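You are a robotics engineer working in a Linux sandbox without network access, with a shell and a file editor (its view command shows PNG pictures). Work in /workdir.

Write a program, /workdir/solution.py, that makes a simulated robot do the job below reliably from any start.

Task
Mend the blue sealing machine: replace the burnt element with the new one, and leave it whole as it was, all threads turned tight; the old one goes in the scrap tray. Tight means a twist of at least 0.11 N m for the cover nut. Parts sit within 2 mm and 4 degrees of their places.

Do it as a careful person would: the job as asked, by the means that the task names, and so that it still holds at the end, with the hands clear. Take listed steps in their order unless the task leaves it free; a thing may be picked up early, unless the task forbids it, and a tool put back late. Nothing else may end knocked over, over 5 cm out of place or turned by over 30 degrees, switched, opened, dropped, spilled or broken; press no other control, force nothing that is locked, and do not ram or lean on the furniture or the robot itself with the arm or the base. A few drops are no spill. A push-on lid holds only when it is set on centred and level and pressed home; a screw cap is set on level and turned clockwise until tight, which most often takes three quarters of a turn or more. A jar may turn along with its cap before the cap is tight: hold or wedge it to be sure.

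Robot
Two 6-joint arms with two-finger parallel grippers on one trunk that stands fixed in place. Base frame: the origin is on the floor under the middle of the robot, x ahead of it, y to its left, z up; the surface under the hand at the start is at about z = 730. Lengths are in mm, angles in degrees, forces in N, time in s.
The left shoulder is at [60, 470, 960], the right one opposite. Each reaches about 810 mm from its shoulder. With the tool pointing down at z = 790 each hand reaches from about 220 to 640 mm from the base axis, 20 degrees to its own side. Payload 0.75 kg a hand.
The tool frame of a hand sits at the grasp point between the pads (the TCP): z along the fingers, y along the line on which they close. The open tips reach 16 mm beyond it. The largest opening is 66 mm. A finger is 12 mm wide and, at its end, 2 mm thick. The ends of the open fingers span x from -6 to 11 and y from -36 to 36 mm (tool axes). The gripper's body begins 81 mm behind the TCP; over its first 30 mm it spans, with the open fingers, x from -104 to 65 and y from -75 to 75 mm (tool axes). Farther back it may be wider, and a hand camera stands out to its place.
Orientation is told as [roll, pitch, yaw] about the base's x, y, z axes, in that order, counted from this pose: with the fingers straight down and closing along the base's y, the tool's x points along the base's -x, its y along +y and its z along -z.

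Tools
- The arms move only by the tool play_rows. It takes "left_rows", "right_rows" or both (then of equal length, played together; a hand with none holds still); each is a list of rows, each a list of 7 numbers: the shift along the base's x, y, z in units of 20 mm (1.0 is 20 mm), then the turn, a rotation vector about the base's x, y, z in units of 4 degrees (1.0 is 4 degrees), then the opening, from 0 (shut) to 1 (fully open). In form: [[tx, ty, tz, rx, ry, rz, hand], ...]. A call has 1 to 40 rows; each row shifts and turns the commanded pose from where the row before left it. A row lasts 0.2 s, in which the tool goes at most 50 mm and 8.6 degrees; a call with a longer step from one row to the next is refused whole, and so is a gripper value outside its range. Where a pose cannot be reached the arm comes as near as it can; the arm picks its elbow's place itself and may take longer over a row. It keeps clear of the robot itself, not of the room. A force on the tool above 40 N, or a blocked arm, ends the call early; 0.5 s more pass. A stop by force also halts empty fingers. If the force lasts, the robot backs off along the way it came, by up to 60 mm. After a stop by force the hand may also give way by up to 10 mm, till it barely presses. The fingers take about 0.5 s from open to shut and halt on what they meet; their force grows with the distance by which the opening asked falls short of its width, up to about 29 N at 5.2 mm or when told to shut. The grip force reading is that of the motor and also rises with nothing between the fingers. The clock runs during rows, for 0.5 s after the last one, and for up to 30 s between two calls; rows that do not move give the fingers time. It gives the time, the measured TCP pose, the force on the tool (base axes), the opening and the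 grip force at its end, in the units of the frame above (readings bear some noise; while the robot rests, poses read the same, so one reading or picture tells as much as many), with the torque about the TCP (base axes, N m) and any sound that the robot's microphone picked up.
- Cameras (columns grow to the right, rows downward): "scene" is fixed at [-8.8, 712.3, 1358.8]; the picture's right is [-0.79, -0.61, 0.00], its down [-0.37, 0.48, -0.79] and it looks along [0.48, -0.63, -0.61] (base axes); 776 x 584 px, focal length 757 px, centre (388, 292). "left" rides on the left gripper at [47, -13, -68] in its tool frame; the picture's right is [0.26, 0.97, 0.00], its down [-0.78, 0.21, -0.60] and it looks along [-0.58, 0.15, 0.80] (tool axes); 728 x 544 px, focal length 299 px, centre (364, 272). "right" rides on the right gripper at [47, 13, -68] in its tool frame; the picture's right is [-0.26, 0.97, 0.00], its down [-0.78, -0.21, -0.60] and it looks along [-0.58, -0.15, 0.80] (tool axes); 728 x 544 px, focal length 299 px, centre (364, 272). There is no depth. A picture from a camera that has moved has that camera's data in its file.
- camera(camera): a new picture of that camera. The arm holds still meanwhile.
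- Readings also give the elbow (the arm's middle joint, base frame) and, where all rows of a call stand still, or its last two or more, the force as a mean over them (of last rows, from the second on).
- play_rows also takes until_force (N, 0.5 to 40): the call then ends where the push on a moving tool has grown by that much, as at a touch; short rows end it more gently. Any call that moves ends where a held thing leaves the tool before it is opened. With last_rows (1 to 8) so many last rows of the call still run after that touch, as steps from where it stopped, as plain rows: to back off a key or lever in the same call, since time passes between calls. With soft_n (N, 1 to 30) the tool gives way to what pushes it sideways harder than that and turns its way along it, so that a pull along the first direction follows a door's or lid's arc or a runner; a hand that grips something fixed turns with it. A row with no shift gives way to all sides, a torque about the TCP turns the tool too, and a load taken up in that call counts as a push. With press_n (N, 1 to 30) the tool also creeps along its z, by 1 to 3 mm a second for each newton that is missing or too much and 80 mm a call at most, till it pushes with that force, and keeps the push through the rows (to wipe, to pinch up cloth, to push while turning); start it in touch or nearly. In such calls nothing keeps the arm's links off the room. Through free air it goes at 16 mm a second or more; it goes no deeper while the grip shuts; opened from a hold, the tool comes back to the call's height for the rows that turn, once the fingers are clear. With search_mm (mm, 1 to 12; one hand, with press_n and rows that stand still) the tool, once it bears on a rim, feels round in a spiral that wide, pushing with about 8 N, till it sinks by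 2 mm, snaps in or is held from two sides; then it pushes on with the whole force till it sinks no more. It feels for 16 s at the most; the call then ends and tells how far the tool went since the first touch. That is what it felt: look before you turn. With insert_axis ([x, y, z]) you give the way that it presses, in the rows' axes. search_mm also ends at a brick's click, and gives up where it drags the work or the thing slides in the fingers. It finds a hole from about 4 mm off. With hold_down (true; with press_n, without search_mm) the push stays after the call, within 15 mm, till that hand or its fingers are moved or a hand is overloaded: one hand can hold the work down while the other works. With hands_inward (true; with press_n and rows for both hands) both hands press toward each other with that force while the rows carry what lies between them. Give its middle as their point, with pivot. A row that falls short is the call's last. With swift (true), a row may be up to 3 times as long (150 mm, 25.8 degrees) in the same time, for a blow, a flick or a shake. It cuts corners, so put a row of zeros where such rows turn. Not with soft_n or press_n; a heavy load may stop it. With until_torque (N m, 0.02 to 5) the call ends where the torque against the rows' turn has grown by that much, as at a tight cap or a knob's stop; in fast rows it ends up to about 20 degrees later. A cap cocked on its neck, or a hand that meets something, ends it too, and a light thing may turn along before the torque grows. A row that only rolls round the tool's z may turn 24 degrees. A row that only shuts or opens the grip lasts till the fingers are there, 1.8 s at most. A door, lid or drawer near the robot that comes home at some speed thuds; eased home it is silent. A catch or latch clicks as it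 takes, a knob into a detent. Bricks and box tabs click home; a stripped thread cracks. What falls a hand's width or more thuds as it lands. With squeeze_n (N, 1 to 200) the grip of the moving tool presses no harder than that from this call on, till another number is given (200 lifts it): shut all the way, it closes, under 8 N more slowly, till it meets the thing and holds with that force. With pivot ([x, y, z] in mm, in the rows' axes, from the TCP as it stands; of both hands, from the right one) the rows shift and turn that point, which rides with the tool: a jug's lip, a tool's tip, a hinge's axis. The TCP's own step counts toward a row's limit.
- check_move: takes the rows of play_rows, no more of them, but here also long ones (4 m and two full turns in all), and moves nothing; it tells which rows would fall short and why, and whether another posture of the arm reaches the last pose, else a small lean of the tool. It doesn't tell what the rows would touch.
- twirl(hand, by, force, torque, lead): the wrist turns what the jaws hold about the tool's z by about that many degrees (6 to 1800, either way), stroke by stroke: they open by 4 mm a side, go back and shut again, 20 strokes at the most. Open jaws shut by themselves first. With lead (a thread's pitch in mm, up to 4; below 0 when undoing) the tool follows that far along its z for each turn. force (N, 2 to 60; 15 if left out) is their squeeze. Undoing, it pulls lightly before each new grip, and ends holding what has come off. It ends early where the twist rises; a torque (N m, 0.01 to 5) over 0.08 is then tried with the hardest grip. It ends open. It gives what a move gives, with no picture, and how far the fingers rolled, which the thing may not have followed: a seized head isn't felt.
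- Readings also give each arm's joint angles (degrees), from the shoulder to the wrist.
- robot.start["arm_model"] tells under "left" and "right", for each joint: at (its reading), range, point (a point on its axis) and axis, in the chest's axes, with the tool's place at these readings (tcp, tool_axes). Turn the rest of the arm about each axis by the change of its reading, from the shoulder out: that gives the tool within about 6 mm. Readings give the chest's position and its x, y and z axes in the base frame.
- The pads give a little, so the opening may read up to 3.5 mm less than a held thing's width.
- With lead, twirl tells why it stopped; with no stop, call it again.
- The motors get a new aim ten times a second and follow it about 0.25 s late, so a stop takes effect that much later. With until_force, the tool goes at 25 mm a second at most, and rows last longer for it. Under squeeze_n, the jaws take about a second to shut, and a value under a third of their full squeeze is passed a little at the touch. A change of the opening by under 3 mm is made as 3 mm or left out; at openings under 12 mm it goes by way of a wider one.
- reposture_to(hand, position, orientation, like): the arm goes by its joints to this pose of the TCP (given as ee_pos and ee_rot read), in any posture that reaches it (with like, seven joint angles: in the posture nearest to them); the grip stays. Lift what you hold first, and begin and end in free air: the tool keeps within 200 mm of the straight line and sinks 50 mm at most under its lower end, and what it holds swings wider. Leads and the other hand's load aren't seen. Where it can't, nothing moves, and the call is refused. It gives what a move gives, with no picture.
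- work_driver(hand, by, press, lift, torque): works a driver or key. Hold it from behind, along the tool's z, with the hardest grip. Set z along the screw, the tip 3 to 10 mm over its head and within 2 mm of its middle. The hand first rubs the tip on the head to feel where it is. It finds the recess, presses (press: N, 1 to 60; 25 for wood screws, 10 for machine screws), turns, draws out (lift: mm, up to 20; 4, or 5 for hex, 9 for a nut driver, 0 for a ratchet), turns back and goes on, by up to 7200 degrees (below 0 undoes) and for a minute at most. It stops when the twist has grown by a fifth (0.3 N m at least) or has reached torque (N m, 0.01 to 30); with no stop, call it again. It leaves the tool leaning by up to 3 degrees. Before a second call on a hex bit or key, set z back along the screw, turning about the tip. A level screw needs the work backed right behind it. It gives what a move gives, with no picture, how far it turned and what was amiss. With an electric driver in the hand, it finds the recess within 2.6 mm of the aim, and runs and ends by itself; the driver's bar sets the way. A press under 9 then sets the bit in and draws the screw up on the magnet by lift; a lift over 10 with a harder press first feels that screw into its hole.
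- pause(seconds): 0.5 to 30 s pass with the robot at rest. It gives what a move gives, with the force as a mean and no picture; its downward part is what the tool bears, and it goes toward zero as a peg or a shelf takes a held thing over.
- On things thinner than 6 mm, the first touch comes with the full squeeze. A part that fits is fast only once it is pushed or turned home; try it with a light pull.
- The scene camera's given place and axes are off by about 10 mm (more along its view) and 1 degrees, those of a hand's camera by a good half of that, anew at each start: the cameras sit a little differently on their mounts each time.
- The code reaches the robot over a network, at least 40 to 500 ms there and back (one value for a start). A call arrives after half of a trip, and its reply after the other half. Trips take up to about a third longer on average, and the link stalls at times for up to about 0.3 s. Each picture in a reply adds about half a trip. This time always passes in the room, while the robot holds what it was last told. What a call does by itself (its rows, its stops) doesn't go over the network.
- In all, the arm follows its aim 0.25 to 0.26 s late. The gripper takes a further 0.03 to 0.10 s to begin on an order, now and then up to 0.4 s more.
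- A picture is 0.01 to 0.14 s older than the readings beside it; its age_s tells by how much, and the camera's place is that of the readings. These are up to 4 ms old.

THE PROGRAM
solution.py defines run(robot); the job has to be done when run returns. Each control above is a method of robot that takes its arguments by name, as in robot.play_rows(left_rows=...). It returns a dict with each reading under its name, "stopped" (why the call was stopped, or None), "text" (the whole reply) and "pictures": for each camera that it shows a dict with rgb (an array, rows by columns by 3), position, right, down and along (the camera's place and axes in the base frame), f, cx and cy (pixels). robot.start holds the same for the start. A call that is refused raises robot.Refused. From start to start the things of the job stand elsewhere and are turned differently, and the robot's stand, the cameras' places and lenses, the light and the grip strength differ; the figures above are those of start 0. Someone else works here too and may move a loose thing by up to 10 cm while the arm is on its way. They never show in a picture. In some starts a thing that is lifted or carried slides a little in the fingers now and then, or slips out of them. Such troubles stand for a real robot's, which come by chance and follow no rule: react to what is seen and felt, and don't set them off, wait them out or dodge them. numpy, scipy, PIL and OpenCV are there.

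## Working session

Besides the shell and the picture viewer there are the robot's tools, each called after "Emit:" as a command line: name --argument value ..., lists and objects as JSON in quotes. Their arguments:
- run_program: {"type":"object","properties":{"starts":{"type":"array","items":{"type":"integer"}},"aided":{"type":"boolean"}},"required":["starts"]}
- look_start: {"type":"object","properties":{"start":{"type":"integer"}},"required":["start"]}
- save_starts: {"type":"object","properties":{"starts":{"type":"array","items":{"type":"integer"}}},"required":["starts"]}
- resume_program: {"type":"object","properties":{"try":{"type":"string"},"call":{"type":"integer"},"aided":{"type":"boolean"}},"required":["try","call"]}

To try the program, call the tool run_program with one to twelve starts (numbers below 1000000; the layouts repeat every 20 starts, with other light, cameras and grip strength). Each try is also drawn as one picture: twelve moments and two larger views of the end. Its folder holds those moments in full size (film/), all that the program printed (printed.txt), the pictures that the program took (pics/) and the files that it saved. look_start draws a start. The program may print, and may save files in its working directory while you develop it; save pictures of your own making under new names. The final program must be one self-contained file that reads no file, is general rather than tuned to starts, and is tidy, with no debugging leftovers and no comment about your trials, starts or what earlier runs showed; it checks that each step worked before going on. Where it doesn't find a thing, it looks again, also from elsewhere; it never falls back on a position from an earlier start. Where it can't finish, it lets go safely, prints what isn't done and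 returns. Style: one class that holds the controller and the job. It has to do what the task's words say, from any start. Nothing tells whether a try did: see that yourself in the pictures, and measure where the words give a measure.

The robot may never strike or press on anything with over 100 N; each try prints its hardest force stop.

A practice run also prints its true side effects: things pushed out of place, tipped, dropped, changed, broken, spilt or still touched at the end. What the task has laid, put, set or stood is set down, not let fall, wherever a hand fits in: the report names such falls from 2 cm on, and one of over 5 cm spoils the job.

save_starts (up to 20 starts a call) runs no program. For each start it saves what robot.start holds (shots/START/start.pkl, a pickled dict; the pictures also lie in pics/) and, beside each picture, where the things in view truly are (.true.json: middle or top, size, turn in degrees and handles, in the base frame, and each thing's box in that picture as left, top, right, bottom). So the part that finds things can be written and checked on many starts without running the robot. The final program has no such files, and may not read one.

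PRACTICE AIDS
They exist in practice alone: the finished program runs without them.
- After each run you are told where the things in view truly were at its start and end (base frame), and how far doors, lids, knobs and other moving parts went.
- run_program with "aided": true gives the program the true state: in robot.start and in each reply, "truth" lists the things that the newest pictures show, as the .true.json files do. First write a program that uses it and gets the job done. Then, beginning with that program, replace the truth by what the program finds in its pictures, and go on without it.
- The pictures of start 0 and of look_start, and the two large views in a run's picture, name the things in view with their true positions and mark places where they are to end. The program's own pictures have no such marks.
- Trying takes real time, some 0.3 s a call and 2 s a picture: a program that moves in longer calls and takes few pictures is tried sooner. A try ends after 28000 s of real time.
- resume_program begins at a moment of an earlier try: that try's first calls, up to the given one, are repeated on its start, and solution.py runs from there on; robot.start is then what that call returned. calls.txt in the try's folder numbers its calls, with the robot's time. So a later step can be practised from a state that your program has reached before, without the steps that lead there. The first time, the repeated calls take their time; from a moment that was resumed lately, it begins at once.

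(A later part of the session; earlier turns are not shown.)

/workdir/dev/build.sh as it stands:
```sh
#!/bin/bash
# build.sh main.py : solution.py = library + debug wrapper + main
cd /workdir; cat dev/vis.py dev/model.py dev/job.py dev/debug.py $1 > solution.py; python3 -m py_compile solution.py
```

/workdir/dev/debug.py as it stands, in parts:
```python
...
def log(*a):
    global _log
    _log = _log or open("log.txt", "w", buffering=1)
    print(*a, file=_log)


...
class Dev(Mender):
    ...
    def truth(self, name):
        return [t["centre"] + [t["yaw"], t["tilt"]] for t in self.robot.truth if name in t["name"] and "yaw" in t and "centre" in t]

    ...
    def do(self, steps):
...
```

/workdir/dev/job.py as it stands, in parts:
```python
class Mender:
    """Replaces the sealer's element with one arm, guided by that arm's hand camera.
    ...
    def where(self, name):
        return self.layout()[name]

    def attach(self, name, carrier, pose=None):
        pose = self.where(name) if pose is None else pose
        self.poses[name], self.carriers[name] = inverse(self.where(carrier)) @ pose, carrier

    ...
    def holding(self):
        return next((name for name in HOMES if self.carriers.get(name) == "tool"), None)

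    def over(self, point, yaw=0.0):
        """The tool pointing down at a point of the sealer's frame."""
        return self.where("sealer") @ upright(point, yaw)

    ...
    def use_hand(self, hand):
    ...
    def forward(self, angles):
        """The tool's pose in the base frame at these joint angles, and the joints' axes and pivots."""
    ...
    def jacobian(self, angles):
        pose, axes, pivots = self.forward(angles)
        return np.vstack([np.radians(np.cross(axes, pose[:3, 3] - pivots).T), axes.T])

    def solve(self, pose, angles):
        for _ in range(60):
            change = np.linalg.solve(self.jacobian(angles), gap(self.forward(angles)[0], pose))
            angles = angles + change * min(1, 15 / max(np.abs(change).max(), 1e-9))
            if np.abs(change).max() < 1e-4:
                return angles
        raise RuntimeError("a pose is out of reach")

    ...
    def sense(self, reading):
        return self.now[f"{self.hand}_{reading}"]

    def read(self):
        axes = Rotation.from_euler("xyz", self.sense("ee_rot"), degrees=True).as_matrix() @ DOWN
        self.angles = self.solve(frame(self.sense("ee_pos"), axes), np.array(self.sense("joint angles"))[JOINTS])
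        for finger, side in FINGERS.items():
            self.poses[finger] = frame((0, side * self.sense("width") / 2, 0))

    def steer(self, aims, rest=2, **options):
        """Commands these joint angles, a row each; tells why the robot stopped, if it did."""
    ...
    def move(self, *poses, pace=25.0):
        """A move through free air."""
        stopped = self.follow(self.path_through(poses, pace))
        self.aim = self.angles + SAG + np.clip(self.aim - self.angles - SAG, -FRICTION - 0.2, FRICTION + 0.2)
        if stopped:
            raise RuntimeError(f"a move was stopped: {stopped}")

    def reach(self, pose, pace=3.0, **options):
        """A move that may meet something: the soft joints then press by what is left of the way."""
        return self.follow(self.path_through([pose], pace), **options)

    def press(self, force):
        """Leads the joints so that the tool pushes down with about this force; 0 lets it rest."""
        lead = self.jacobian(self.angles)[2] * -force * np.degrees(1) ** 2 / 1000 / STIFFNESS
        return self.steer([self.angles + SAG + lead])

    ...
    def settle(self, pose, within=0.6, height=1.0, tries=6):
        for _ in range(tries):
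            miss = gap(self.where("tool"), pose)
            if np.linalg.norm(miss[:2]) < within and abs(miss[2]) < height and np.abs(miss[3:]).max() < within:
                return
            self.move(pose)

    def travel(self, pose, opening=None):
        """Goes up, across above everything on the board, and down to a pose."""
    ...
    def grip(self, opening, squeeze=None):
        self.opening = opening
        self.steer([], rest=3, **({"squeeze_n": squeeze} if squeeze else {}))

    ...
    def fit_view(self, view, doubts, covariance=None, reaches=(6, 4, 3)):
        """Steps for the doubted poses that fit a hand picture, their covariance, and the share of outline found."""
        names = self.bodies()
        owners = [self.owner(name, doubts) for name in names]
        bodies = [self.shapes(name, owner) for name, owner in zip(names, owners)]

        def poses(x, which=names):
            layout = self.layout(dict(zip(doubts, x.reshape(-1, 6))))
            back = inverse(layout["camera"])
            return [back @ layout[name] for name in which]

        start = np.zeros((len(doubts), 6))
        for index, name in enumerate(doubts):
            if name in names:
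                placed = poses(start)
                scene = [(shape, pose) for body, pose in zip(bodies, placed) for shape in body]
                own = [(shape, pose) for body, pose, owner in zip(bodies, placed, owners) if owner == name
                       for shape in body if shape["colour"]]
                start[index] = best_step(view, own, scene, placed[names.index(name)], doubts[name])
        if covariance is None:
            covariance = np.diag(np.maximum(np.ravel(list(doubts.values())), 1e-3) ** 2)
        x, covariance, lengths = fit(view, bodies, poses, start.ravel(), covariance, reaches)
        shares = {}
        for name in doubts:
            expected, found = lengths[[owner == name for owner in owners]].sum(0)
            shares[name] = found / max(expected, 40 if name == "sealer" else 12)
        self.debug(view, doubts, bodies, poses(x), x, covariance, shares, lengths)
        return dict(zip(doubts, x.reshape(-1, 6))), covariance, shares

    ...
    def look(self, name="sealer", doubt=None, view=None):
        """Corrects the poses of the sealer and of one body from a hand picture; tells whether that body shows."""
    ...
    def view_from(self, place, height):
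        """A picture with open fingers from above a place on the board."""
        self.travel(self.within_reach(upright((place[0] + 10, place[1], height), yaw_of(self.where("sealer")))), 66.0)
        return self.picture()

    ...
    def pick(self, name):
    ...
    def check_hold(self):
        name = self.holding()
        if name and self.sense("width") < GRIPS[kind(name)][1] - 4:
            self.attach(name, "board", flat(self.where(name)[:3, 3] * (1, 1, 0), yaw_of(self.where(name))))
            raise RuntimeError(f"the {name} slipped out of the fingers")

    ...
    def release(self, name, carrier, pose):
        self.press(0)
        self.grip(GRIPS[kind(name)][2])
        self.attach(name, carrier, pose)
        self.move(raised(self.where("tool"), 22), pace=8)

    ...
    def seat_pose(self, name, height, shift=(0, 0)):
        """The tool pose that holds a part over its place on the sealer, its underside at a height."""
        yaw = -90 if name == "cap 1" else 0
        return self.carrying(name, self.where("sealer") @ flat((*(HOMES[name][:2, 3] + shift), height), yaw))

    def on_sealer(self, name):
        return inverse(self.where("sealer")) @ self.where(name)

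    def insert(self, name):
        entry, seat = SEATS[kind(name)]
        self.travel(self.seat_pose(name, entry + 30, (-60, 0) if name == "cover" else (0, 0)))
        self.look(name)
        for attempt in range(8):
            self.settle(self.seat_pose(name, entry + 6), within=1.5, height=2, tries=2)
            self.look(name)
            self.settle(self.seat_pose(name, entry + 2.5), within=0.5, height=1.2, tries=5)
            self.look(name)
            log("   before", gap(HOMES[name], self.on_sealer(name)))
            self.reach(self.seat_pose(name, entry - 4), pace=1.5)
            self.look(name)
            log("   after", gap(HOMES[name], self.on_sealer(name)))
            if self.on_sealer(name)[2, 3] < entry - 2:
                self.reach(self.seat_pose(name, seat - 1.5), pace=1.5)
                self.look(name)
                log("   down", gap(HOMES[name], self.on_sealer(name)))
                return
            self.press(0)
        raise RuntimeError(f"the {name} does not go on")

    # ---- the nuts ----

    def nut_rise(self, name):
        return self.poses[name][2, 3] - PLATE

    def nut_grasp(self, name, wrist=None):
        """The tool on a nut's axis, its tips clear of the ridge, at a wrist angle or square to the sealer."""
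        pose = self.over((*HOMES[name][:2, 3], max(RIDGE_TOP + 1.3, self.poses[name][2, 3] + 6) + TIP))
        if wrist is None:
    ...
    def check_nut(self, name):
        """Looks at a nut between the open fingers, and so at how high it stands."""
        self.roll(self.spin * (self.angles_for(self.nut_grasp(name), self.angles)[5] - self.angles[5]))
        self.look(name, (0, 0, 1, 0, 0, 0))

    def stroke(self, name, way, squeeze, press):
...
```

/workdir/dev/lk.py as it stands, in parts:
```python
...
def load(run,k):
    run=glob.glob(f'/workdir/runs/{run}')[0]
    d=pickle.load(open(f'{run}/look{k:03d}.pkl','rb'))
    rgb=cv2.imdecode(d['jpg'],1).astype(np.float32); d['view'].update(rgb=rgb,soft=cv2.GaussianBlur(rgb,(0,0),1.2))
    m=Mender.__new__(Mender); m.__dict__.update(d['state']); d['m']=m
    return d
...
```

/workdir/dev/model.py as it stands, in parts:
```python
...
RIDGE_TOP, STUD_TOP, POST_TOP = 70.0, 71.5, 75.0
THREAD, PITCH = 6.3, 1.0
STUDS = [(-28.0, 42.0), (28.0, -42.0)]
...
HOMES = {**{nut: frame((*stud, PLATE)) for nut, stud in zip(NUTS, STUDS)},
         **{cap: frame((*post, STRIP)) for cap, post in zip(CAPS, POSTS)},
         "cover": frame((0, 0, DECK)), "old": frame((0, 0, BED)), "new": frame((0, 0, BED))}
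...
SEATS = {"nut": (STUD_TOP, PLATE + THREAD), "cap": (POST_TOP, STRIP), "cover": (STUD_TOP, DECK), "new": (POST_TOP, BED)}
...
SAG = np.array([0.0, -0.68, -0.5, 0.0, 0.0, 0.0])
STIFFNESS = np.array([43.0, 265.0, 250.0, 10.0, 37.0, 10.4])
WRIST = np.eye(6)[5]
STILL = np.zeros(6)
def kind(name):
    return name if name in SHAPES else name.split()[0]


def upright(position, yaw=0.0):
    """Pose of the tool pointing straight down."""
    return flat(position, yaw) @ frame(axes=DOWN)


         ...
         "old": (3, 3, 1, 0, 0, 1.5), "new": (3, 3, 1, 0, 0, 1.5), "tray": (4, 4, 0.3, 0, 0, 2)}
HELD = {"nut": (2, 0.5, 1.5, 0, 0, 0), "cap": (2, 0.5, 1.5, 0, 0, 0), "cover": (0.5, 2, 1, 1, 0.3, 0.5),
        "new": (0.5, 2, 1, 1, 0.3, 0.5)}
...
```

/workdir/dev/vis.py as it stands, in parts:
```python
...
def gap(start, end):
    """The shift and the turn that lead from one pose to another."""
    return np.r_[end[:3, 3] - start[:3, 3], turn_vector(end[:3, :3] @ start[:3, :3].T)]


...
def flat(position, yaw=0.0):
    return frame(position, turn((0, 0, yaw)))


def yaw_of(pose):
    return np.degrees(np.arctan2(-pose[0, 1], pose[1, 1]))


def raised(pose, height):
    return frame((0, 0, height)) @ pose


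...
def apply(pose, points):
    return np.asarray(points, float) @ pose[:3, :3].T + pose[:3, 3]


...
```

```bash
cd /workdir; grep -E "PECK|hand|FAIL|Error|^   \[" runs/020_start7/log.txt | cut -c1-300
```

```text
hand [ 0.98  0.   20.08]
hand [ 0.28 -0.03 19.54]
   [144] the right tool went since the first touch: [-1.5, 6.3, -4.0]
PECK 0 aim [ 0.1  -0.11] hover [ 1.55 -0.35 15.56] land [ 3.63 10.    8.44] [1.9, 1.1, 9.7] 19.400000000000034
hand [ 0.94  0.16 18.28] sealer [-4.08 -0.58] 1.1058458325748863
   [150] the right tool went since the first touch: [-3.0, 1.3, -5.4] | stopped in row 3 (right hand): it sank and bears again, or is held from two sides; the commanded pose is now the measured one
PECK 1 aim [0.51 0.08] hover [ 1.31 -1.97 15.49] land [-0.05  0.72  7.85] [1.8, 2.0, 0.8] 12.100000000000023
hand [ 0.33 -0.   19.19] sealer [-4.73 -0.79] 2.1287883729322368
   [156] the right tool went since the first touch: [-0.4, 0.3, -1.7]
PECK 2 aim [-0.43  0.29] hover [-1.37 -1.5  14.21] land [0.91 0.91 5.07] [9.9, -5.4, 12.5] 19.599999999999966
hand [ 0.87  0.09 16.64] sealer [-4.73 -0.79] 2.1287883729322368
   [162] the right tool went since the first touch: [-1.6, 0.8, 0.0]
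PECK 3 aim [1.04 0.76] hover [ 3.54  3.28 23.59] land [ 6.97  8.82 11.9 ] [2.1, 8.9, 6.7] 20.200000000000045
hand [ 0.18  0.02 17.7 ] sealer [-4.73 -0.79] 2.1287883729322368
   [168] the right tool went since the first touch: [-1.3, -0.7, 0.0]
PECK 4 aim [-0.56 -1.01] hover [-0.75 -2.12 14.56] land [ 0.68 -0.58 12.35] [3.0, 8.1, 11.0] 19.19999999999999
hand [ 0.57  0.04 17.2 ] sealer [-4.73 -0.79] 2.1287883729322368
   [174] the right tool went since the first touch: [2.0, -4.1, -0.1]
PECK 5 aim [-0.5   0.03] hover [ 0.64 -0.8  15.53] land [ 6.01 -2.34 12.48] [-8.0, -7.3, 7.4] 19.400000000000034
hand [ 0.52  0.04 17.25] sealer [-4.73 -0.79] 2.1287883729322368
   [180] the right tool went since the first touch: [-2.1, -1.9, 0.0]
PECK 6 aim [-1.86 -0.18] hover [-0.84  1.05 15.54] land [ 0.34  1.91 13.02] [-2.0, 3.7, 11.8] 19.399999999999977
hand [ 0.88  0.2  16.75] sealer [-4.73 -0.79] 2.1287883729322368
   [186] the right tool went since the first touch: [1.1, -2.1, 0.1]
PECK 7 aim [-1.   -0.59] hover [-2.1   0.22 12.93] land [ 0.02 -0.73 13.  ] [2.5, 6.0, 7.8] 19.0
hand [ 0.96  0.23 16.64] sealer [-4.73 -0.79] 2.1287883729322368
   [192] the right tool went since the first touch: [-1.4, -1.2, 0.1]
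PECK 8 aim [-0.44 -0.25] hover [-0.65 -0.49 13.11] land [-0.45 -0.67 13.18] [-1.8, 2.6, 8.6] 18.899999999999977
hand [ 1.02  0.26 16.55] sealer [-4.73 -0.79] 2.1287883729322368
   [198] the right tool went since the first touch: [1.0, -2.3, 0.0]
PECK 9 aim [0.33 0.83] hover [-0.07 -0.45 13.17] land [ 3.07 -1.7  12.82] [-0.2, 2.6, 6.7] 18.700000000000045
hand [ 0.43  0.07 17.22] sealer [-4.73 -0.79] 2.1287883729322368
```

```bash
cd /workdir; cat > /tmp/t.py <<'E'
import pickle,glob
for _f in ('vis','model','job','debug'): exec(open(f'/workdir/dev/{_f}.py').read())
for run in ('013_start7','013_start12','014_start7'):
    A=[];Y=[];T=[];Q=[]
    for f in sorted(glob.glob(f'/workdir/runs/{run}/look*.pkl')):
        d=pickle.load(open(f,'rb')); m=Mender.__new__(Mender); m.__dict__.update(d['state'])
        if m.holding(): continue
        pose,axes,piv=m.forward(m.angles)
        def tq(p): return -np.degrees((np.cross(p-piv,(0,0,-1))*axes).sum(1)/1000/STIFFNESS)
        a=tq(apply(pose,(0,0,-100))); b=tq(apply(pose,(1,0,-100)))-a;c=tq(apply(pose,(0,1,-100)))-a
        J=m.jacobian(m.angles)
        tau=np.degrees(np.degrees(J[:3].T@np.array(m.sense('contact_force')))/1000+J[3:].T@np.array(m.sense('moment')))/STIFFNESS
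        A.append(np.c_[a,b,c]);Y.append(m.aim-m.angles);T.append(tau);Q.append(m.angles)
    A=np.array(A);Y=np.array(Y);T=np.array(T);Q=np.array(Q)
    print(run,len(A),'mean',Y.mean(0),'sd',Y.std(0))
    for j in range(6):
        k=np.polyfit(T[:,j],Y[:,j],1); print('   joint',j,'lag~tau',k,'resid',np.std(Y[:,j]-np.polyval(k,T[:,j])).round(2),'corr',np.corrcoef(T[:,j],Y[:,j])[0,1].round(2),'tau sd',T[:,j].std().round(2))
    for lab,Z in (('raw',Y),('minus tau',Y+T)):
        x=np.linalg.lstsq(A.reshape(-1,3),Z.ravel(),rcond=None)[0]; R=Z-A@x; print('  ',lab,x,x[1:]/x[0],'resid mean',R.mean(0),'sd',R.std(0))
E
python3 /tmp/t.py
```

```text
013_start7 68 mean [-0.   -0.64 -0.34 -0.16 -0.25  0.15] sd [0.27 0.54 0.46 0.31 0.46 0.49]
   joint 0 lag~tau [-0.34  0.02] resid 0.22 corr -0.57 tau sd 0.47
   joint 1 lag~tau [-1.3  -0.57] resid 0.42 corr -0.63 tau sd 0.26
   joint 2 lag~tau [-0.47 -0.28] resid 0.42 corr -0.43 tau sd 0.42
   joint 3 lag~tau [ 0.   -0.16] resid 0.31 corr 0.01 tau sd 1.03
   joint 4 lag~tau [-0.03 -0.23] resid 0.46 corr -0.13 tau sd 1.72
   joint 5 lag~tau [-0.63  0.07] resid 0.36 corr -0.68 tau sd 0.53
   raw [  5.93 -26.04  -5.4 ] [-4.39 -0.91] resid mean [-0.   -0.05  0.03  0.07 -0.23  0.14] sd [0.27 0.54 0.47 0.32 0.46 0.49]
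   minus tau [  5.04  -1.04 -17.65] [-0.21 -3.5 ] resid mean [ 0.06 -0.09  0.08  0.08  0.18  0.03] sd [0.38 0.42 0.48 1.08 1.73 0.41]
013_start12 51 mean [ 0.08 -0.62 -0.51 -0.16 -0.02 -0.09] sd [0.26 0.48 0.39 0.19 0.35 0.46]
   joint 0 lag~tau [-0.32  0.09] resid 0.22 corr -0.51 tau sd 0.41
   joint 1 lag~tau [-0.82 -0.6 ] resid 0.47 corr -0.25 tau sd 0.15
   joint 2 lag~tau [-0.44 -0.51] resid 0.34 corr -0.5 tau sd 0.44
   joint 3 lag~tau [-0.01 -0.16] resid 0.19 corr -0.07 tau sd 1.0
   joint 4 lag~tau [-0.03 -0.02] resid 0.34 corr -0.18 tau sd 1.88
   joint 5 lag~tau [-0.62  0.01] resid 0.29 corr -0.76 tau sd 0.56
   raw [ 7.35 -8.24 29.05] [-1.12  3.95] resid mean [ 0.08  0.03 -0.08 -0.01 -0.04 -0.09] sd [0.26 0.49 0.39 0.19 0.35 0.46]
   minus tau [ 7.25 10.89 12.49] [1.5  1.72] resid mean [ 0.12  0.04 -0.09  0.07 -0.06  0.07] sd [0.36 0.48 0.42 1.01 1.84 0.36]
014_start7 20 mean [-0.03 -0.85 -0.44 -0.08 -0.14 -0.03] sd [0.3  0.66 0.48 0.36 0.2  0.41]
   joint 0 lag~tau [-0.46  0.  ] resid 0.22 corr -0.67 tau sd 0.44
   joint 1 lag~tau [-1.55 -0.69] resid 0.44 corr -0.74 tau sd 0.32
   joint 2 lag~tau [-1.01 -0.45] resid 0.29 corr -0.79 tau sd 0.38
   joint 3 lag~tau [ 0.02 -0.08] resid 0.36 corr 0.07 tau sd 1.03
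   joint 4 lag~tau [ 0.06 -0.12] resid 0.18 corr 0.39 tau sd 1.38
   joint 5 lag~tau [-0.39 -0.03] resid 0.38 corr -0.42 tau sd 0.44
   raw [  8.71  33.45 -70.78] [ 3.84 -8.13] resid mean [-0.03 -0.03  0.03  0.05 -0.22 -0.01] sd [0.3  0.63 0.49 0.24 0.19 0.42]
   minus tau [  7.54 -54.63 -59.41] [-7.24 -7.88] resid mean [ 0.03 -0.03 -0.04  0.32 -0.5  -0.02] sd [0.33 0.45 0.29 1.02 1.46 0.46]
```

```bash
cd /workdir; cat > dev/m4.py <<'E'
SHOULDER=np.eye(6)[1]
class X(Dev):
    def say(m,tag=""): pass
    def swing(m,pose):
        miss=gap(m.poses["board"]@m.where("tool"),m.poses["board"]@pose)
        change=np.zeros(6); change[[1,3,4,5]]=np.linalg.solve(m.jacobian(m.angles)[np.ix_([0,1,2,5],[1,3,4,5])],miss[[0,1,2,5]])
        return change
    def line_up(m,pose,kick,within=0.11):
        m.aim_c=None
        hist=[]
        for k in range(9):
            change=m.swing(pose)*(0,0,0,1,1,1); hist.append(change[3:])
            wanted=np.abs(change)>(1,1,1,within,within,0.35)
            if k and not wanted.any(): break
            if not k:
                wanted=np.array([0,0,0,1,1,1.]); aim=m.aim-m.lag
                aim[:3]=(m.angles+SAG)[:3]
            else: aim=m.aim
            aim=aim+wanted*change*(1 if k<2 else 0.6)
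            m.steer([aim+wanted*kick*s for s in m.shape]+[aim],rest=1)
        log("   ",np.array(hist).T.round(2).tolist())
        return k
    def trial(m):
        m.use_hand("right")
        rng=np.random.default_rng(0)
        for label,kick,m.shape in (("k.7",0.7,(1,)),("k1.1",1.1,(1,)),("pm",0.7,(1,-0.7)),("slow",0.8,(1,1,0.5,0.2))):
            N=[];E=[]
            for k in range(8):
                pose=upright((400+rng.uniform(-30,30),-120+rng.uniform(-30,30),900),(0,-90)[k%2])
                m.move(raised(pose,20),raised(pose,3))
                N.append(m.line_up(pose,np.array([0,0,0,kick,kick*0.8,kick*1.4])))
                ch=m.swing(pose); h=gap(pose,m.where("tool"))[2]
                m.steer([m.aim+SHOULDER*(0.5+ch[1]*s) for s in (0.3,0.7,1)],rest=1)
                ch=m.swing(pose); E.append(ch[3:]*(3.3,3.5,1)); log(label,N[-1],"height",h,"after",gap(pose,m.where("tool"))[2],"miss",E[-1])
                m.lag=SHOULDER*0.5
            print(label,N,np.sqrt(np.mean(np.square(E),0)))
def run(robot):
    m=X(robot)
    m.do([("trial",)])
E
dev/build.sh dev/m4.py
```

```text
(no output)
```

Emit:
run_program --starts '[7]'

```text
start 7: the program ran to its end; ended at 62 s after 35 calls; force stops 0; side effects: none; picture: runs/021_start7/film.png
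truly, at the start (base frame, mm): new element middle [315.0, -50.0, 756.0], turned -90.0 degrees; non-stick cover middle [430.0, -160.0, 803.0], turned -90.0 degrees; terminal cap middle [430.0, -72.0, 815.0], turned -90.0 degrees; terminal cap middle [430.0, -248.0, 815.0], turned -90.0 degrees; cover nut middle [402.0, -118.0, 807.0], turned -90.0 degrees; cover nut middle [458.0, -202.0, 807.0], turned -90.0 degrees; burnt element middle [430.0, -160.0, 805.0], turned -90.0 degrees; scrap tray top [310.0, -330.0, 744.0], turned -90.0 degrees; sealing machine arm middle [430.0, -412.0, 843.0], turned to 178.0 degrees (shut 0.0, open 178.0); blue sealing machine middle [426.0, -160.0, 794.0], turned -90.0 degrees; sealer repair work board middle [355.0, -180.0, 742.0], turned -90.0 degrees; scrap tray middle [310.0, -330.0, 751.0], turned -90.0 degrees; sealer repair leaflet middle [673.0, -128.0, 863.0], turned -95.0 degrees
truly, at the end (base frame, mm): new element middle [315.0, -50.0, 756.0], turned -90.0 degrees; non-stick cover middle [430.0, -160.0, 803.0], turned -90.0 degrees; terminal cap middle [430.0, -72.0, 815.0], turned -90.0 degrees; terminal cap middle [430.0, -248.0, 815.0], turned -90.0 degrees; cover nut middle [402.0, -118.0, 807.0], turned -90.0 degrees; cover nut middle [458.0, -202.0, 807.0], turned -90.0 degrees; burnt element middle [430.0, -160.0, 805.0], turned -90.0 degrees; scrap tray top [310.0, -330.0, 744.0], turned -90.0 degrees; blue sealing machine middle [426.0, -160.0, 794.0], turned -90.0 degrees; sealer repair work board middle [355.0, -180.0, 742.0], turned -90.0 degrees; sealer repair leaflet middle [673.0, -128.0, 863.0], turned -95.0 degrees; scrap tray middle [310.0, -330.0, 751.0], turned -90.0 degrees; sealing machine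 arm middle [430.0, -412.0, 843.0], turned to 178.0 degrees (shut 0.0, open 178.0)
truly, parts that move: sealing machine arm turns from 0 (shut) to 178 (open) degrees: 178 at the start, 178 to 178 on the way, 178 at the end
FAILED trial Refused('row 1 steps farther than a row can; nothing moved')
```

```bash
cd /workdir; cat runs/021_start7/log.txt | cut -c1-220
```

```text
== step trial
    [[0.57, 0.08, 0.16, -0.24, -0.19, 0.07, 0.21, -0.03, 0.16], [-0.01, -0.14, 0.14, -0.13, 0.5, 0.25, 0.01, 0.12, 0.02], [-0.57, -0.62, 0.25, 0.47, 0.26, 0.28, 0.24, 0.21, 0.25]]
k.7 8 height -1.7999999999849479 after -4.79999999999086 miss [-0.34 -0.71  0.34]
    [[0.82, -0.47, 0.27, 0.03, 0.05], [-0.15, -0.12, 0.18, -0.21, -0.06], [-0.61, 0.07, -0.01, -0.01, -0.02]]
k.7 4 height 5.499999999985903 after -0.3999999999933834 miss [ 0.76  0.94 -0.09]
    [[0.25, 0.14, -0.24, 0.33, -0.38, 0.22, -0.21, 0.09, 0.07], [-0.61, -0.08, -0.07, 0.1, -0.08, 0.02, 0.1, -0.15, -0.14], [-0.05, -0.23, 0.05, 0.03, 0.09, 0.05, 0.05, 0.08, 0.09]]
k.7 8 height -2.4999999999998863 after -2.7000000000791715 miss [-0.21  1.    0.21]
    [[0.32, -0.18, -0.05, -0.07], [-0.65, -0.39, -0.31, 0.02], [-0.39, -0.16, 0.01, 0.12]]
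k.7 3 height 2.699999999980264 after -0.30000000004793037 miss [-0.19  2.41  0.12]
   [34] right hand out of reach, approached as far as the arm can: row 11 (row 11: the arm would meet the other arm; short by 2.0 mm and 7.0 degrees)
Traceback (most recent call last):
  File "solution.py", line 1056, in do
    getattr(self, step)(*arguments)
    ~~~~~~~~~~~~~~~~~~~^^^^^^^^^^^^
  File "solution.py", line 1093, in trial
    N.append(m.line_up(pose,np.array([0,0,0,kick,kick*0.8,kick*1.4])))
             ~~~~~~~~~^^^^^^^^^^^^^^^^^^^^^^^^^^^^^^^^^^^^^^^^^^^^^^^
  File "solution.py", line 1082, in line_up
    m.steer([aim+wanted*kick*s for s in m.shape]+[aim],rest=1)
    ~~~~~~~^^^^^^^^^^^^^^^^^^^^^^^^^^^^^^^^^^^^^^^^^^^^^^^^^^^
  File "solution.py", line 1019, in steer
    stopped = super().steer(aims, rest, **options)
  File "solution.py", line 513, in steer
    self.now.update(self.robot.play_rows(**{self.hand + "_rows": rows[first:first + 40]}, **options))
                    ~~~~~~~~~~~~~~~~~~~~^^^^^^^^^^^^^^^^^^^^^^^^^^^^^^^^^^^^^^^^^^^^^^^^^^^^^^^^^^^^
  File "solution.py", line 976, in call
    reply = getattr(self._robot, name)(**k)
Refused: row 1 steps farther than a row can; nothing moved
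```

```bash
cd /workdir; cat > dev/m4.py <<'E'
class X(Dev):
    def at(m,name): return gap(HOMES[name],m.on_sealer(name))[:3]
    def trial(m):
        name="nut 0"
        m.pick(name)
        log("hand",m.poses[name][:3,3])
        entry,seat=SEATS["nut"]
        m.move(m.seat_pose(name,entry+12)); m.look(name); log("hand",m.poses[name][:3,3])
        rng=np.random.default_rng(0)
        for k in range(20):
            shift=rng.normal(0,0.8,2)-(1,0.6)
            m.move(m.seat_pose(name,entry+3,shift))
            m.reach(m.seat_pose(name,entry-4,shift),pace=2)
            a=m.at(name); m.press(6); b=m.at(name)
            m.steer([m.aim+WRIST*s for s in (15,30,15,0,-15,-30,-15,0)]); c=m.at(name); F=m.sense("contact_force")
            m.press(6); m.steer([m.aim+WRIST*s for s in (15,30,15,0,-15,-30,-15,0)]); d=m.at(name)
            m.press(0); m.lag=STILL
            m.move(raised(m.where("tool"),entry+9-m.on_sealer(name)[2,3]),pace=4)
            ok=m.look(name); 
            if "sealer" not in m.shown: m.look("sealer",(6,6,0,0,0,3))
            log("PECK",k,"land",a,"press",b,"twist",c,d,F,"| hand",m.poses[name][:3,3],"sealer",m.poses["sealer"][:2,3],round(yaw_of(m.poses["sealer"]),1),m.shown-{"board"})
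def run(robot):
    m=X(robot,'013_start7/unscrew_nut0')
    m.do([("trial",)])
E
dev/build.sh dev/m4.py
```

```text
(no output)
```

Emit:
resume_program --try "013_start7" --call 123

```text
start 7: the program ran to its end; ended at 559 s after 195 calls; force stops 0; side effects: none; picture: runs/022_start7/film.png
truly, at the start (base frame, mm): new element middle [315.0, -50.0, 756.0], turned -90.0 degrees; non-stick cover middle [430.0, -160.0, 803.0], turned -90.0 degrees; terminal cap middle [430.0, -72.0, 815.0], turned -90.0 degrees; terminal cap middle [430.0, -248.0, 815.0], turned -90.0 degrees; cover nut middle [402.0, -118.0, 807.0], turned -90.0 degrees; cover nut middle [458.0, -202.0, 807.0], turned -90.0 degrees; burnt element middle [430.0, -160.0, 805.0], turned -90.0 degrees; scrap tray top [310.0, -330.0, 744.0], turned -90.0 degrees; sealing machine arm middle [430.0, -412.0, 843.0], turned to 178.0 degrees (shut 0.0, open 178.0); blue sealing machine middle [426.0, -160.0, 794.0], turned -90.0 degrees; sealer repair work board middle [355.0, -180.0, 742.0], turned -90.0 degrees; scrap tray middle [310.0, -330.0, 751.0], turned -90.0 degrees; sealer repair leaflet middle [673.0, -128.0, 863.0], turned -95.0 degrees
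truly, at the end (base frame, mm): new element middle [315.0, -50.0, 756.0], turned -90.0 degrees; non-stick cover middle [414.0, -165.0, 803.0], turned -82.0 degrees; terminal cap middle [403.0, -77.0, 815.0], turned -82.0 degrees; terminal cap middle [426.0, -252.0, 815.0], turned -82.0 degrees; cover nut middle [381.0, -127.0, 813.0], turned -70.0 degrees; cover nut middle [448.0, -203.0, 807.0], turned -82.0 degrees; burnt element middle [415.0, -165.0, 805.0], turned -82.0 degrees; scrap tray top [310.0, -330.0, 744.0], turned -90.0 degrees; blue sealing machine middle [410.0, -165.0, 794.0], turned -82.0 degrees; sealer repair work board middle [355.0, -180.0, 742.0], turned -90.0 degrees; scrap tray middle [310.0, -330.0, 751.0], turned -90.0 degrees; sealer repair leaflet middle [673.0, -128.0, 863.0], turned -95.0 degrees; sealing machine arm middle [448.0, -415.0, 843.0], turned to 178.0 degrees (shut 0.0, open 178.0); kitchen scale tare button middle [514.0, 445.0, 779.0], slid to -0.0 (shut 0.0, open 2.0); marker pen middle [510.0, 630.0, 769.0], turned -172.0 degrees; kitchen scale middle [600.0, 500.0, 769.0], turned -90.0 degrees
truly, parts that move: sealing machine arm turns from 0 (shut) to 178 (open) degrees: 178 at the start, 178 to 178 on the way, 178 at the end; kitchen scale tare button slides from 0 (shut) to 2 (open) mm: -0 at the start, -0 to -0 on the way, -0 at the end
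```

```bash
cd /workdir; grep -E "PECK|FAIL|Error|^   \[" runs/022_start7/log.txt | cut -c1-300
```

```text
PECK 0 land [-0.56  0.08  6.91] press [-0.45  0.18  6.91] twist [-0.65  0.1   6.87] [-0.64  0.22  6.63] [-3.6, -3.2, 1.1] | hand [ 1.92  0.08 20.89] sealer [-9.27 -2.97] 3.7 {'sealer', 'nut 0'}
PECK 1 land [-0.53  0.03  9.28] press [-1.83 -0.48  9.13] twist [ 0.1  -0.17 12.46] [ 0.5  -1.52 15.24] [1.7, 1.1, -3.4] | hand [ 1.53 -0.13 21.97] sealer [-11.05  -3.28] 5.5 {'sealer', 'nut 0'}
PECK 2 land [ 2.24 -0.15 15.34] press [ 1.7   0.26 15.37] twist [ 1.44 -0.01 15.69] [ 1.57 -0.11 16.14] [3.3, 4.1, -1.8] | hand [ 1.57 -0.15 22.05] sealer [-11.05  -3.3 ] 5.6 {'sealer', 'nut 0'}
PECK 3 land [-0.2   0.39  8.31] press [-0.29  0.49  8.31] twist [-7.72  0.37  7.17] [-9.    0.17  7.24] [-1.9, -0.3, 7.5] | hand [-3.67  0.62 18.69] sealer [-16.6   -5.86] 7.5 {'sealer', 'nut 0'}
   [178] stopped in row 6 (right hand): the held thing left the tool; the commanded pose is now the measured one
PECK 4 land [-3.05  1.52  9.85] press [-3.03  1.66  9.86] twist [-10.55   6.69  13.77] [-10.33   7.92  13.69] [-0.6, -1.8, -0.1] | hand [-3.67  0.62 18.69] sealer [-15.51  -5.21] 7.7 {'sealer'}
PECK 5 land [ 0.56  0.86 19.08] press [ 0.46  0.85 19.28] twist [ 1.14  0.25 19.55] [ 3.88  0.59 20.83] [-2.7, -3.7, 0.4] | hand [ 3.48  0.41 20.71] sealer [-15.82  -5.04] 7.9 {'sealer', 'nut 0'}
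PECK 6 land [-0.65  0.12 16.99] press [-0.65  0.15 17.09] twist [-0.09  0.87 16.99] [ 0.39  0.77 17.28] [-2.1, -3.8, 0.8] | hand [ 3.48  0.41 20.71] sealer [-15.77  -5.2 ] 7.9 {'sealer'}
PECK 7 land [ 0.08  0.33 16.7 ] press [-0.02  0.35 16.8 ] twist [ 0.03  1.33 16.73] [-0.05  1.43 16.73] [-0.3, -1.4, 2.6] | hand [ 3.48  0.41 20.71] sealer [-15.84  -5.07] 7.9 {'sealer'}
PECK 8 land [ 0.93  0.57 16.66] press [ 0.79  0.56 16.77] twist [ 1.81  1.56 16.95] [ 2.18  1.37 16.94] [2.2, 1.8, 3.0] | hand [ 3.48  0.41 20.71] sealer [-15.92  -5.15] 7.8 {'sealer'}
PECK 9 land [ 0.75  0.98 16.81] press [ 0.14  0.85 17.04] twist [ 0.61  0.81 16.99] [ 0.69 -0.04 17.08] [1.1, -0.5, 3.4] | hand [ 4.21  1.58 21.97] sealer [-15.99  -4.91] 7.9 {'sealer', 'nut 0'}
PECK 10 land [ 0.28  2.67 15.27] press [ 0.07  2.6  15.37] twist [ 0.32  2.96 15.37] [ 0.38  3.12 15.35] [1.5, 0.6, 4.1] | hand [ 4.21  1.58 21.97] sealer [-15.93  -4.97] 7.9 {'sealer'}
PECK 11 land [-0.14  1.34 15.46] press [-0.14  1.34 15.46] twist [ 0.2   0.87 15.46] [ 0.43  0.21 15.41] [2.1, 1.1, 1.1] | hand [ 5.36  1.29 22.97] sealer [-15.76  -4.88] 7.9 {'sealer', 'nut 0'}
PECK 12 land [ 1.72  1.45 14.36] press [ 1.72  1.46 14.46] twist [ 0.4   0.91 14.71] [ 0.03  1.02 14.66] [-4.2, -5.4, 1.1] | hand [ 5.36  1.29 22.97] sealer [-15.46  -4.85] 7.8 {'sealer'}
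PECK 13 land [-0.7  -2.61 14.79] press [-0.7  -2.61 14.89] twist [-0.97 -2.1  15.03] [-1.13 -1.57 15.18] [0.6, 0.7, 2.4] | hand [ 5.36  1.29 22.97] sealer [-15.59  -5.13] 7.8 {'sealer'}
PECK 14 land [ 0.67  0.23 14.64] press [ 0.57  0.25 14.74] twist [ 0.92  0.51 14.77] [ 0.67  0.45 14.79] [0.5, 0.1, 4.7] | hand [ 5.36  1.29 22.97] sealer [-15.43  -4.91] 7.8 {'sealer'}
PECK 15 land [-0.56 -0.79 14.42] press [-0.64 -0.73 14.43] twist [-0.64 -1.13 14.45] [-0.64 -1.53 14.57] [0.3, 0.6, 3.7] | hand [ 5.36  1.29 22.97] sealer [-15.77  -4.98] 7.9 {'sealer'}
PECK 16 land [ 2.57  1.62 14.4 ] press [ 2.48  1.74 14.5 ] twist [ 3.    2.13 14.51] [ 3.33  2.92 14.55] [-0.4, -0.4, 2.8] | hand [ 5.36  1.29 22.97] sealer [-15.42  -5.04] 7.8 {'sealer'}
PECK 17 land [ 0.69 -1.1  14.75] press [ 0.46 -1.01 14.88] twist [-0.26 -0.82 14.7 ] [-0.26 -0.61 14.74] [0.4, 0.6, 0.7] | hand [ 5.36  1.29 22.97] sealer [-15.25  -4.85] 7.8 {'sealer'}
PECK 18 land [ 0.38  0.2  14.65] press [ 0.27  0.18 14.74] twist [-0.55 -1.12 14.78] [-0.73 -1.46 14.81] [1.1, 0.9, 3.5] | hand [ 5.36  1.29 22.97] sealer [-15.59  -5.09] 7.8 {'sealer'}
PECK 19 land [ 1.99  1.02 14.45] press [ 1.99  1.02 14.55] twist [ 1.89  1.59 14.6 ] [ 2.44  2.08 14.58] [-4.0, -4.2, 2.8] | hand [ 5.36  1.29 22.97] sealer [-15.57  -5.09] 7.8 {'sealer'}
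```

```bash
cd /workdir; cat > dev/m4.py <<'E'
class X(Dev):
    def at(m,name): return gap(HOMES[name],m.on_sealer(name))[:3]
    def trial(m):
        name="nut 0"
        m.pick(name)
        log("hand",m.poses[name][:3,3])
        entry,seat=SEATS["nut"]
        m.move(m.seat_pose(name,entry+12)); m.look(name); log("hand",m.poses[name][:3,3])
        rng=np.random.default_rng(0)
        for k in range(16):
            shift=rng.normal(0,0.8,2)
            m.move(m.seat_pose(name,entry+3,shift))
            m.reach(m.seat_pose(name,entry-4,shift),pace=2)
            log("PECK",k,"land",m.at(name),m.sense("contact_force"))
            for j in range(4):
                if m.at(name)[2]<9.8: break
                m.reach(m.seat_pose(name,m.on_sealer(name)[2,3]-1),pace=2)
                log("PECK      nudge",m.at(name),m.sense("contact_force"))
            m.press(0); m.lag=STILL
            m.move(raised(m.where("tool"),entry+9-m.on_sealer(name)[2,3]),pace=2)
            ok=m.look(name); 
            if "sealer" not in m.shown: m.look("sealer",(6,6,0,0,0,3))
            log("PECK      hand",m.poses[name][:3,3],"sealer",m.poses["sealer"][:2,3],round(yaw_of(m.poses["sealer"]),1),m.shown-{"board"})
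            m.check_hold()
def run(robot):
    m=X(robot,'013_start7/unscrew_nut0')
    m.do([("trial",)])
E
dev/build.sh dev/m4.py
```

```text
(no output)
```

Emit:
resume_program --try "013_start7" --call 123

```text
start 7: the program ran to its end; ended at 418 s after 112 calls; force stops 0; side effects: seal nut a is still touched; picture: runs/023_start7/film.png
truly, at the start (base frame, mm): new element middle [315.0, -50.0, 756.0], turned -90.0 degrees; non-stick cover middle [430.0, -160.0, 803.0], turned -90.0 degrees; terminal cap middle [430.0, -72.0, 815.0], turned -90.0 degrees; terminal cap middle [430.0, -248.0, 815.0], turned -90.0 degrees; cover nut middle [402.0, -118.0, 807.0], turned -90.0 degrees; cover nut middle [458.0, -202.0, 807.0], turned -90.0 degrees; burnt element middle [430.0, -160.0, 805.0], turned -90.0 degrees; scrap tray top [310.0, -330.0, 744.0], turned -90.0 degrees; sealing machine arm middle [430.0, -412.0, 843.0], turned to 178.0 degrees (shut 0.0, open 178.0); blue sealing machine middle [426.0, -160.0, 794.0], turned -90.0 degrees; sealer repair work board middle [355.0, -180.0, 742.0], turned -90.0 degrees; scrap tray middle [310.0, -330.0, 751.0], turned -90.0 degrees; sealer repair leaflet middle [673.0, -128.0, 863.0], turned -95.0 degrees
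truly, at the end (base frame, mm): new element middle [315.0, -50.0, 756.0], turned -90.0 degrees; non-stick cover middle [425.0, -161.0, 803.0], turned -88.0 degrees; terminal cap middle [422.0, -73.0, 815.0], turned -88.0 degrees; terminal cap middle [429.0, -249.0, 815.0], turned -88.0 degrees; cover nut middle [394.0, -121.0, 828.0], turned 34.0 degrees; cover nut middle [455.0, -202.0, 807.0], turned -88.0 degrees; burnt element middle [425.0, -161.0, 805.0], turned -88.0 degrees; scrap tray top [310.0, -330.0, 744.0], turned -90.0 degrees; blue sealing machine middle [421.0, -161.0, 794.0], turned -88.0 degrees; sealer repair work board middle [355.0, -180.0, 742.0], turned -90.0 degrees; scrap tray middle [310.0, -330.0, 751.0], turned -90.0 degrees; sealer repair leaflet middle [673.0, -128.0, 863.0], turned -95.0 degrees; sealing machine arm middle [435.0, -413.0, 843.0], turned to 178.0 degrees (shut 0.0, open 178.0); kitchen scale tare button middle [514.0, 445.0, 779.0], slid to -0.0 (shut 0.0, open 2.0); marker pen middle [510.0, 630.0, 769.0], turned -172.0 degrees; kitchen scale middle [600.0, 500.0, 769.0], turned -90.0 degrees
truly, parts that move: sealing machine arm turns from 0 (shut) to 178 (open) degrees: 178 at the start, 178 to 178 on the way, 178 at the end; kitchen scale tare button slides from 0 (shut) to 2 (open) mm: -0 at the start, -0 to -0 on the way, -0 at the end
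```

```bash
cd /workdir; grep -E "PECK|FAIL|Error|^   \[" runs/023_start7/log.txt | cut -c1-200
```

```text
PECK 0 land [0.08 0.7  6.78] [-1.3, -0.4, 5.2]
PECK      hand [ 2.34 -0.07 21.78] sealer [-3.75 -0.43] 1.9 {'nut 0', 'sealer'}
PECK 1 land [-0.25 -0.32 10.94] [-2.7, -3.8, 2.1]
PECK      nudge [-0.1  -0.18 10.68] [-5.6, -7.5, 2.1]
PECK      nudge [-0.38  0.04  8.83] [-5.8, -6.0, 1.6]
PECK      hand [ 2.32 -0.06 21.81] sealer [-3.76 -0.4 ] 1.9 {'nut 0', 'sealer'}
PECK 2 land [-0.13 -0.26 12.03] [1.8, 0.0, 3.6]
PECK      nudge [-0.15 -0.27 11.35] [-5.8, -5.8, 0.7]
PECK      nudge [0.93 0.78 9.31] [0.9, 0.0, 1.2]
PECK      hand [ 2.33 -0.08 21.81] sealer [-3.6  -0.72] 1.8 {'nut 0', 'sealer'}
PECK 3 land [ 1.43  0.48 11.2 ] [0.2, 1.4, 4.9]
PECK      nudge [0.19 0.37 8.71] [-4.3, -3.7, 1.3]
PECK      hand [ 2.34 -0.07 21.78] sealer [-3.78 -0.59] 1.9 {'nut 0', 'sealer'}
PECK 4 land [ 0.62 -0.74 11.43] [-3.9, -3.2, 3.1]
PECK      nudge [ 0.33 -0.55 11.16] [-5.8, -6.0, 3.8]
PECK      nudge [ 0.05 -0.14 11.06] [-5.6, -6.0, 2.7]
PECK      nudge [-0.02 -0.12  8.07] [-5.2, -5.1, 0.3]
PECK      hand [ 2.34 -0.07 21.78] sealer [-3.69 -0.63] 1.9 {'nut 0', 'sealer'}
PECK 5 land [0.51 0.03 9.72] [0.9, 1.5, 2.4]
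PECK      hand [ 2.33 -0.07 21.79] sealer [-3.71 -0.64] 1.9 {'nut 0', 'sealer'}
PECK 6 land [-0.41 -0.07 10.83] [2.2, 1.7, 4.1]
PECK      nudge [-0.57  0.41  7.02] [-5.3, -7.0, 0.9]
PECK      hand [ 2.34 -0.07 21.78] sealer [-4.51 -1.06] 2.1 {'nut 0', 'sealer'}
PECK 7 land [ 0.81 -0.12 11.16] [1.4, 1.4, 4.1]
PECK      nudge [-0.06  0.52 10.23] [-4.5, -4.8, 0.9]
PECK      nudge [0.13 0.48 8.9 ] [2.3, 1.0, 2.6]
PECK      hand [ 2.3  -0.06 21.82] sealer [-4.02 -0.8 ] 2.2 {'nut 0', 'sealer'}
PECK 8 land [-0.27  0.16  8.42] [-4.0, -5.8, 1.3]
PECK      hand [ 2.29 -0.07 21.81] sealer [-4.37 -0.65] 2.1 {'nut 0', 'sealer'}
PECK 9 land [0.32 0.18 8.23] [0.4, 0.2, 1.5]
PECK      hand [ 2.26 -0.06 21.84] sealer [-4.48 -0.66] 2.2 {'nut 0', 'sealer'}
PECK 10 land [ 1.84  1.39 11.53] [-0.3, -2.4, 6.2]
PECK      nudge [0.27 1.11 9.54] [6.5, 5.9, -1.4]
PECK      hand [ 2.25 -0.07 21.86] sealer [-4.21 -0.59] 2.2 {'nut 0', 'sealer'}
PECK 11 land [ 1.56  1.05 11.34] [0.4, 0.8, 4.3]
PECK      nudge [-0.05 -0.04  8.26] [-0.4, -1.1, 1.6]
PECK      hand [ 2.25 -0.07 21.86] sealer [-4.29 -0.75] 2.2 {'nut 0', 'sealer'}
PECK 12 land [ 0.98 -0.51 11.34] [0.1, -1.1, 4.2]
PECK      nudge [-0.03 -0.04  9.4 ] [-3.5, -1.7, 2.7]
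PECK      hand [ 2.28 -0.06 21.82] sealer [-4.43 -0.67] 2.2 {'nut 0', 'sealer'}
PECK 13 land [-0.38 -0.86 11.3 ] [2.6, 1.2, 4.5]
PECK      nudge [-0.28 -0.62 10.89] [-4.6, -6.4, 4.1]
PECK      nudge [-0.03 -0.13  8.07] [-2.9, -4.1, 1.5]
PECK      hand [ 2.23 -0.08 21.92] sealer [-5.06 -1.09] 2.4 {'nut 0', 'sealer'}
PECK 14 land [ 0.56  0.49 11.24] [-0.2, 0.4, 3.5]
PECK      nudge [0.83 0.41 9.51] [-3.5, -3.5, 0.6]
PECK      hand [ 2.21 -0.06 21.94] sealer [-5.16 -0.94] 2.5 {'nut 0', 'sealer'}
PECK 15 land [ 0.01 -0.22  9.12] [0.3, -1.2, 3.1]
PECK      hand [ 2.23 -0.04 21.92] sealer [-4.95 -1.06] 2.5 {'nut 0', 'sealer'}
```

```bash
cd /workdir
python3 dev/lk.py 2 1 014_start7:120,123
```

```text
(no output)
```

View /tmp/a.png

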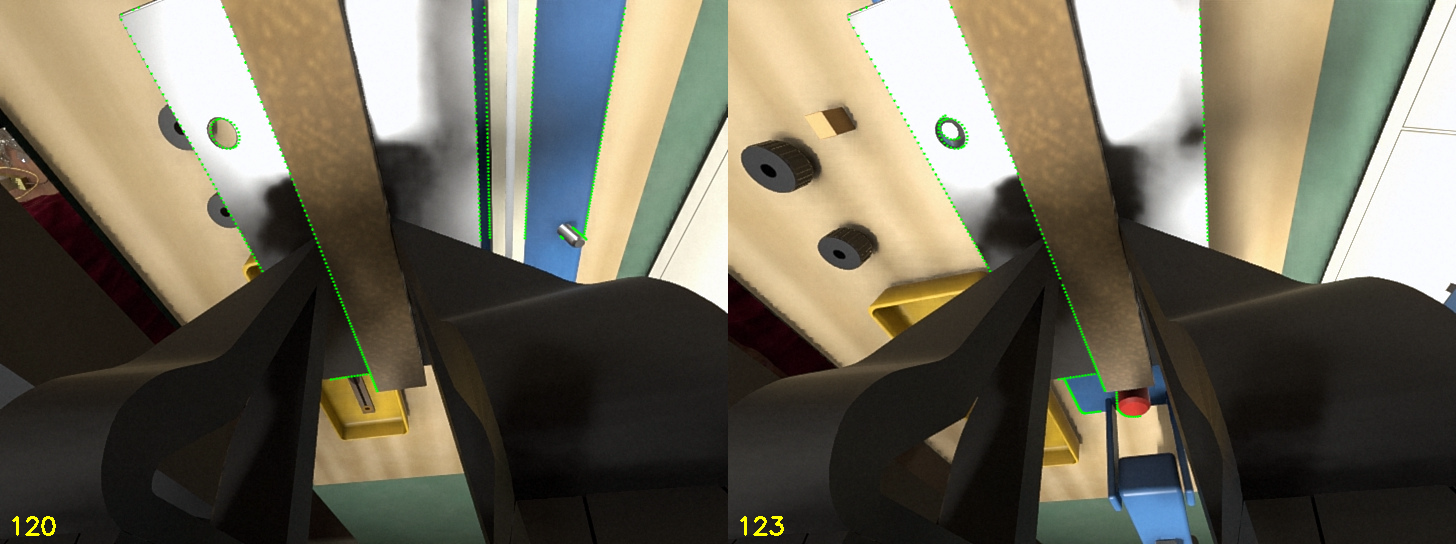

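```bash
cd /workdir; cp dev/job.py dev/old/job_ctx3.py; python3 - <<'E'
s=open('dev/job.py').read()
a=s.index("    def insert(self, name):"); b=s.index("    # ---- the nuts ----")
s=s[:a]+'''    def insert(self, name):
        """Sets the held part on its pins: a light touch, then nudges until they slip into its holes."""
        entry, seat = SEATS[kind(name)]

        def height():
            return self.on_sealer(name)[2, 3]

        self.travel(self.seat_pose(name, entry + 12))
        for attempt in range(10):
            self.check_hold()
            self.look(name)
            shift = apply(flat((0, 0, 0), 137.5 * attempt), (0.7 * np.sqrt(attempt), 0, 0))[:2]
            self.settle(self.seat_pose(name, entry + 3, shift), within=1.5, height=2.5, tries=3)
            self.reach(self.seat_pose(name, entry - 4, shift), pace=2)
            log("   touch", gap(HOMES[name], self.on_sealer(name)))
            for _ in range(6):
                if height() < entry - 3.2:
                    self.reach(self.seat_pose(name, seat - 1.5, self.on_sealer(name)[:2, 3] - HOMES[name][:2, 3]), pace=2)
                    log("   down", gap(HOMES[name], self.on_sealer(name)))
                    if height() < seat + 2:
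                        return
                else:
                    self.reach(self.seat_pose(name, height() - 1.2, shift), pace=2)
                    log("   nudge", gap(HOMES[name], self.on_sealer(name)))
            self.press(0)
            self.move(raised(self.where("tool"), entry + 9 - height()), pace=3)
        raise RuntimeError(f"the {name} does not go on")

'''+s[b:]
s=s.replace('''            shares[name] = found / max(expected, 40 if name == "sealer" else 12)''','''            shares[name] = found / max(expected, 120 if name == "sealer" else 12)''')
open('dev/job.py','w').write(s)
s=open('dev/model.py').read()
s=s.replace("THREAD, PITCH = 6.3, 1.0","THREAD, PITCH = 7.0, 1.0")
s=s.replace('HELD = {"nut": (2, 0.5, 1.5, 0, 0, 0), "cap": (2, 0.5, 1.5, 0, 0, 0)','HELD = {"nut": (2, 0.3, 1, 0, 0, 0), "cap": (2, 0.3, 1, 0, 0, 0)')
open('dev/model.py','w').write(s)
E
cat > dev/m3.py <<'E'
class X(Dev):
    def fit_new(m):
        m.poses["new"]=flat((-115,110,14))
        m.pick("new"); m.look("new"); m.insert("new"); log(m.truth("new el"),m.truth("blue"))
        m.release("new","sealer",m.where("sealer")@HOMES["new"])
        m.look("new",(0.4,0.4,1,1,0,0.2),view=m.view_from(m.where("sealer")[:3,3],140)); log(m.truth("new el"),m.truth("blue"))
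    def fit_cap(m,name):
        m.pick(name); m.look(name); m.insert(name); log(m.truth("terminal"),m.truth("blue"))
        for f in (14,20,24):
            m.press(f); log("   press",f,gap(HOMES[name],m.on_sealer(name)))
        m.release(name,"sealer",m.where("sealer")@HOMES[name]); m.look(name,(0.3,0.3,2,0,0,0)); log(m.truth("terminal"),m.truth("blue"))
    def fit_cover(m):
        name="cover"
        m.travel(m.over((0,20,135),-90),66.0); m.look()
        m.pick(name); m.look(name); m.insert(name); log(m.truth("non-st"),m.truth("blue"))
        m.release(name,"sealer",m.where("sealer")@HOMES[name])
        m.look(name,(1,1,1,0.5,0.5,0.6),view=m.view_from(m.where("sealer")[:3,3],140)); log(m.truth("non-st"),m.truth("blue"))
    def fit_nut(m,name):
        m.pick(name); m.look(name); m.insert(name); log(m.truth("cover nut"),m.truth("blue"))
        m.press(0); m.grip(30); m.attach(name,"sealer",m.where("sealer")@raised(HOMES[name],THREAD))
        m.check_nut(name); log(m.truth("cover nut"),m.truth("blue"))
    def down(m,name):
        for k in range(6):
            m.stroke(name,-1,8,6); m.check_nut(name); log("   rise",m.nut_rise(name),m.truth("cover nut"),m.truth("blue"))
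def run(robot):
    m=X(robot,'013_start7/scrap')
    m.do([("fit_new",),("fit_cap","cap 0"),("fit_cap","cap 1"),("fit_cover",),("fit_nut","nut 0"),("down","nut 0")])
E
dev/build.sh dev/m3.py
```

```text
(no output)
```

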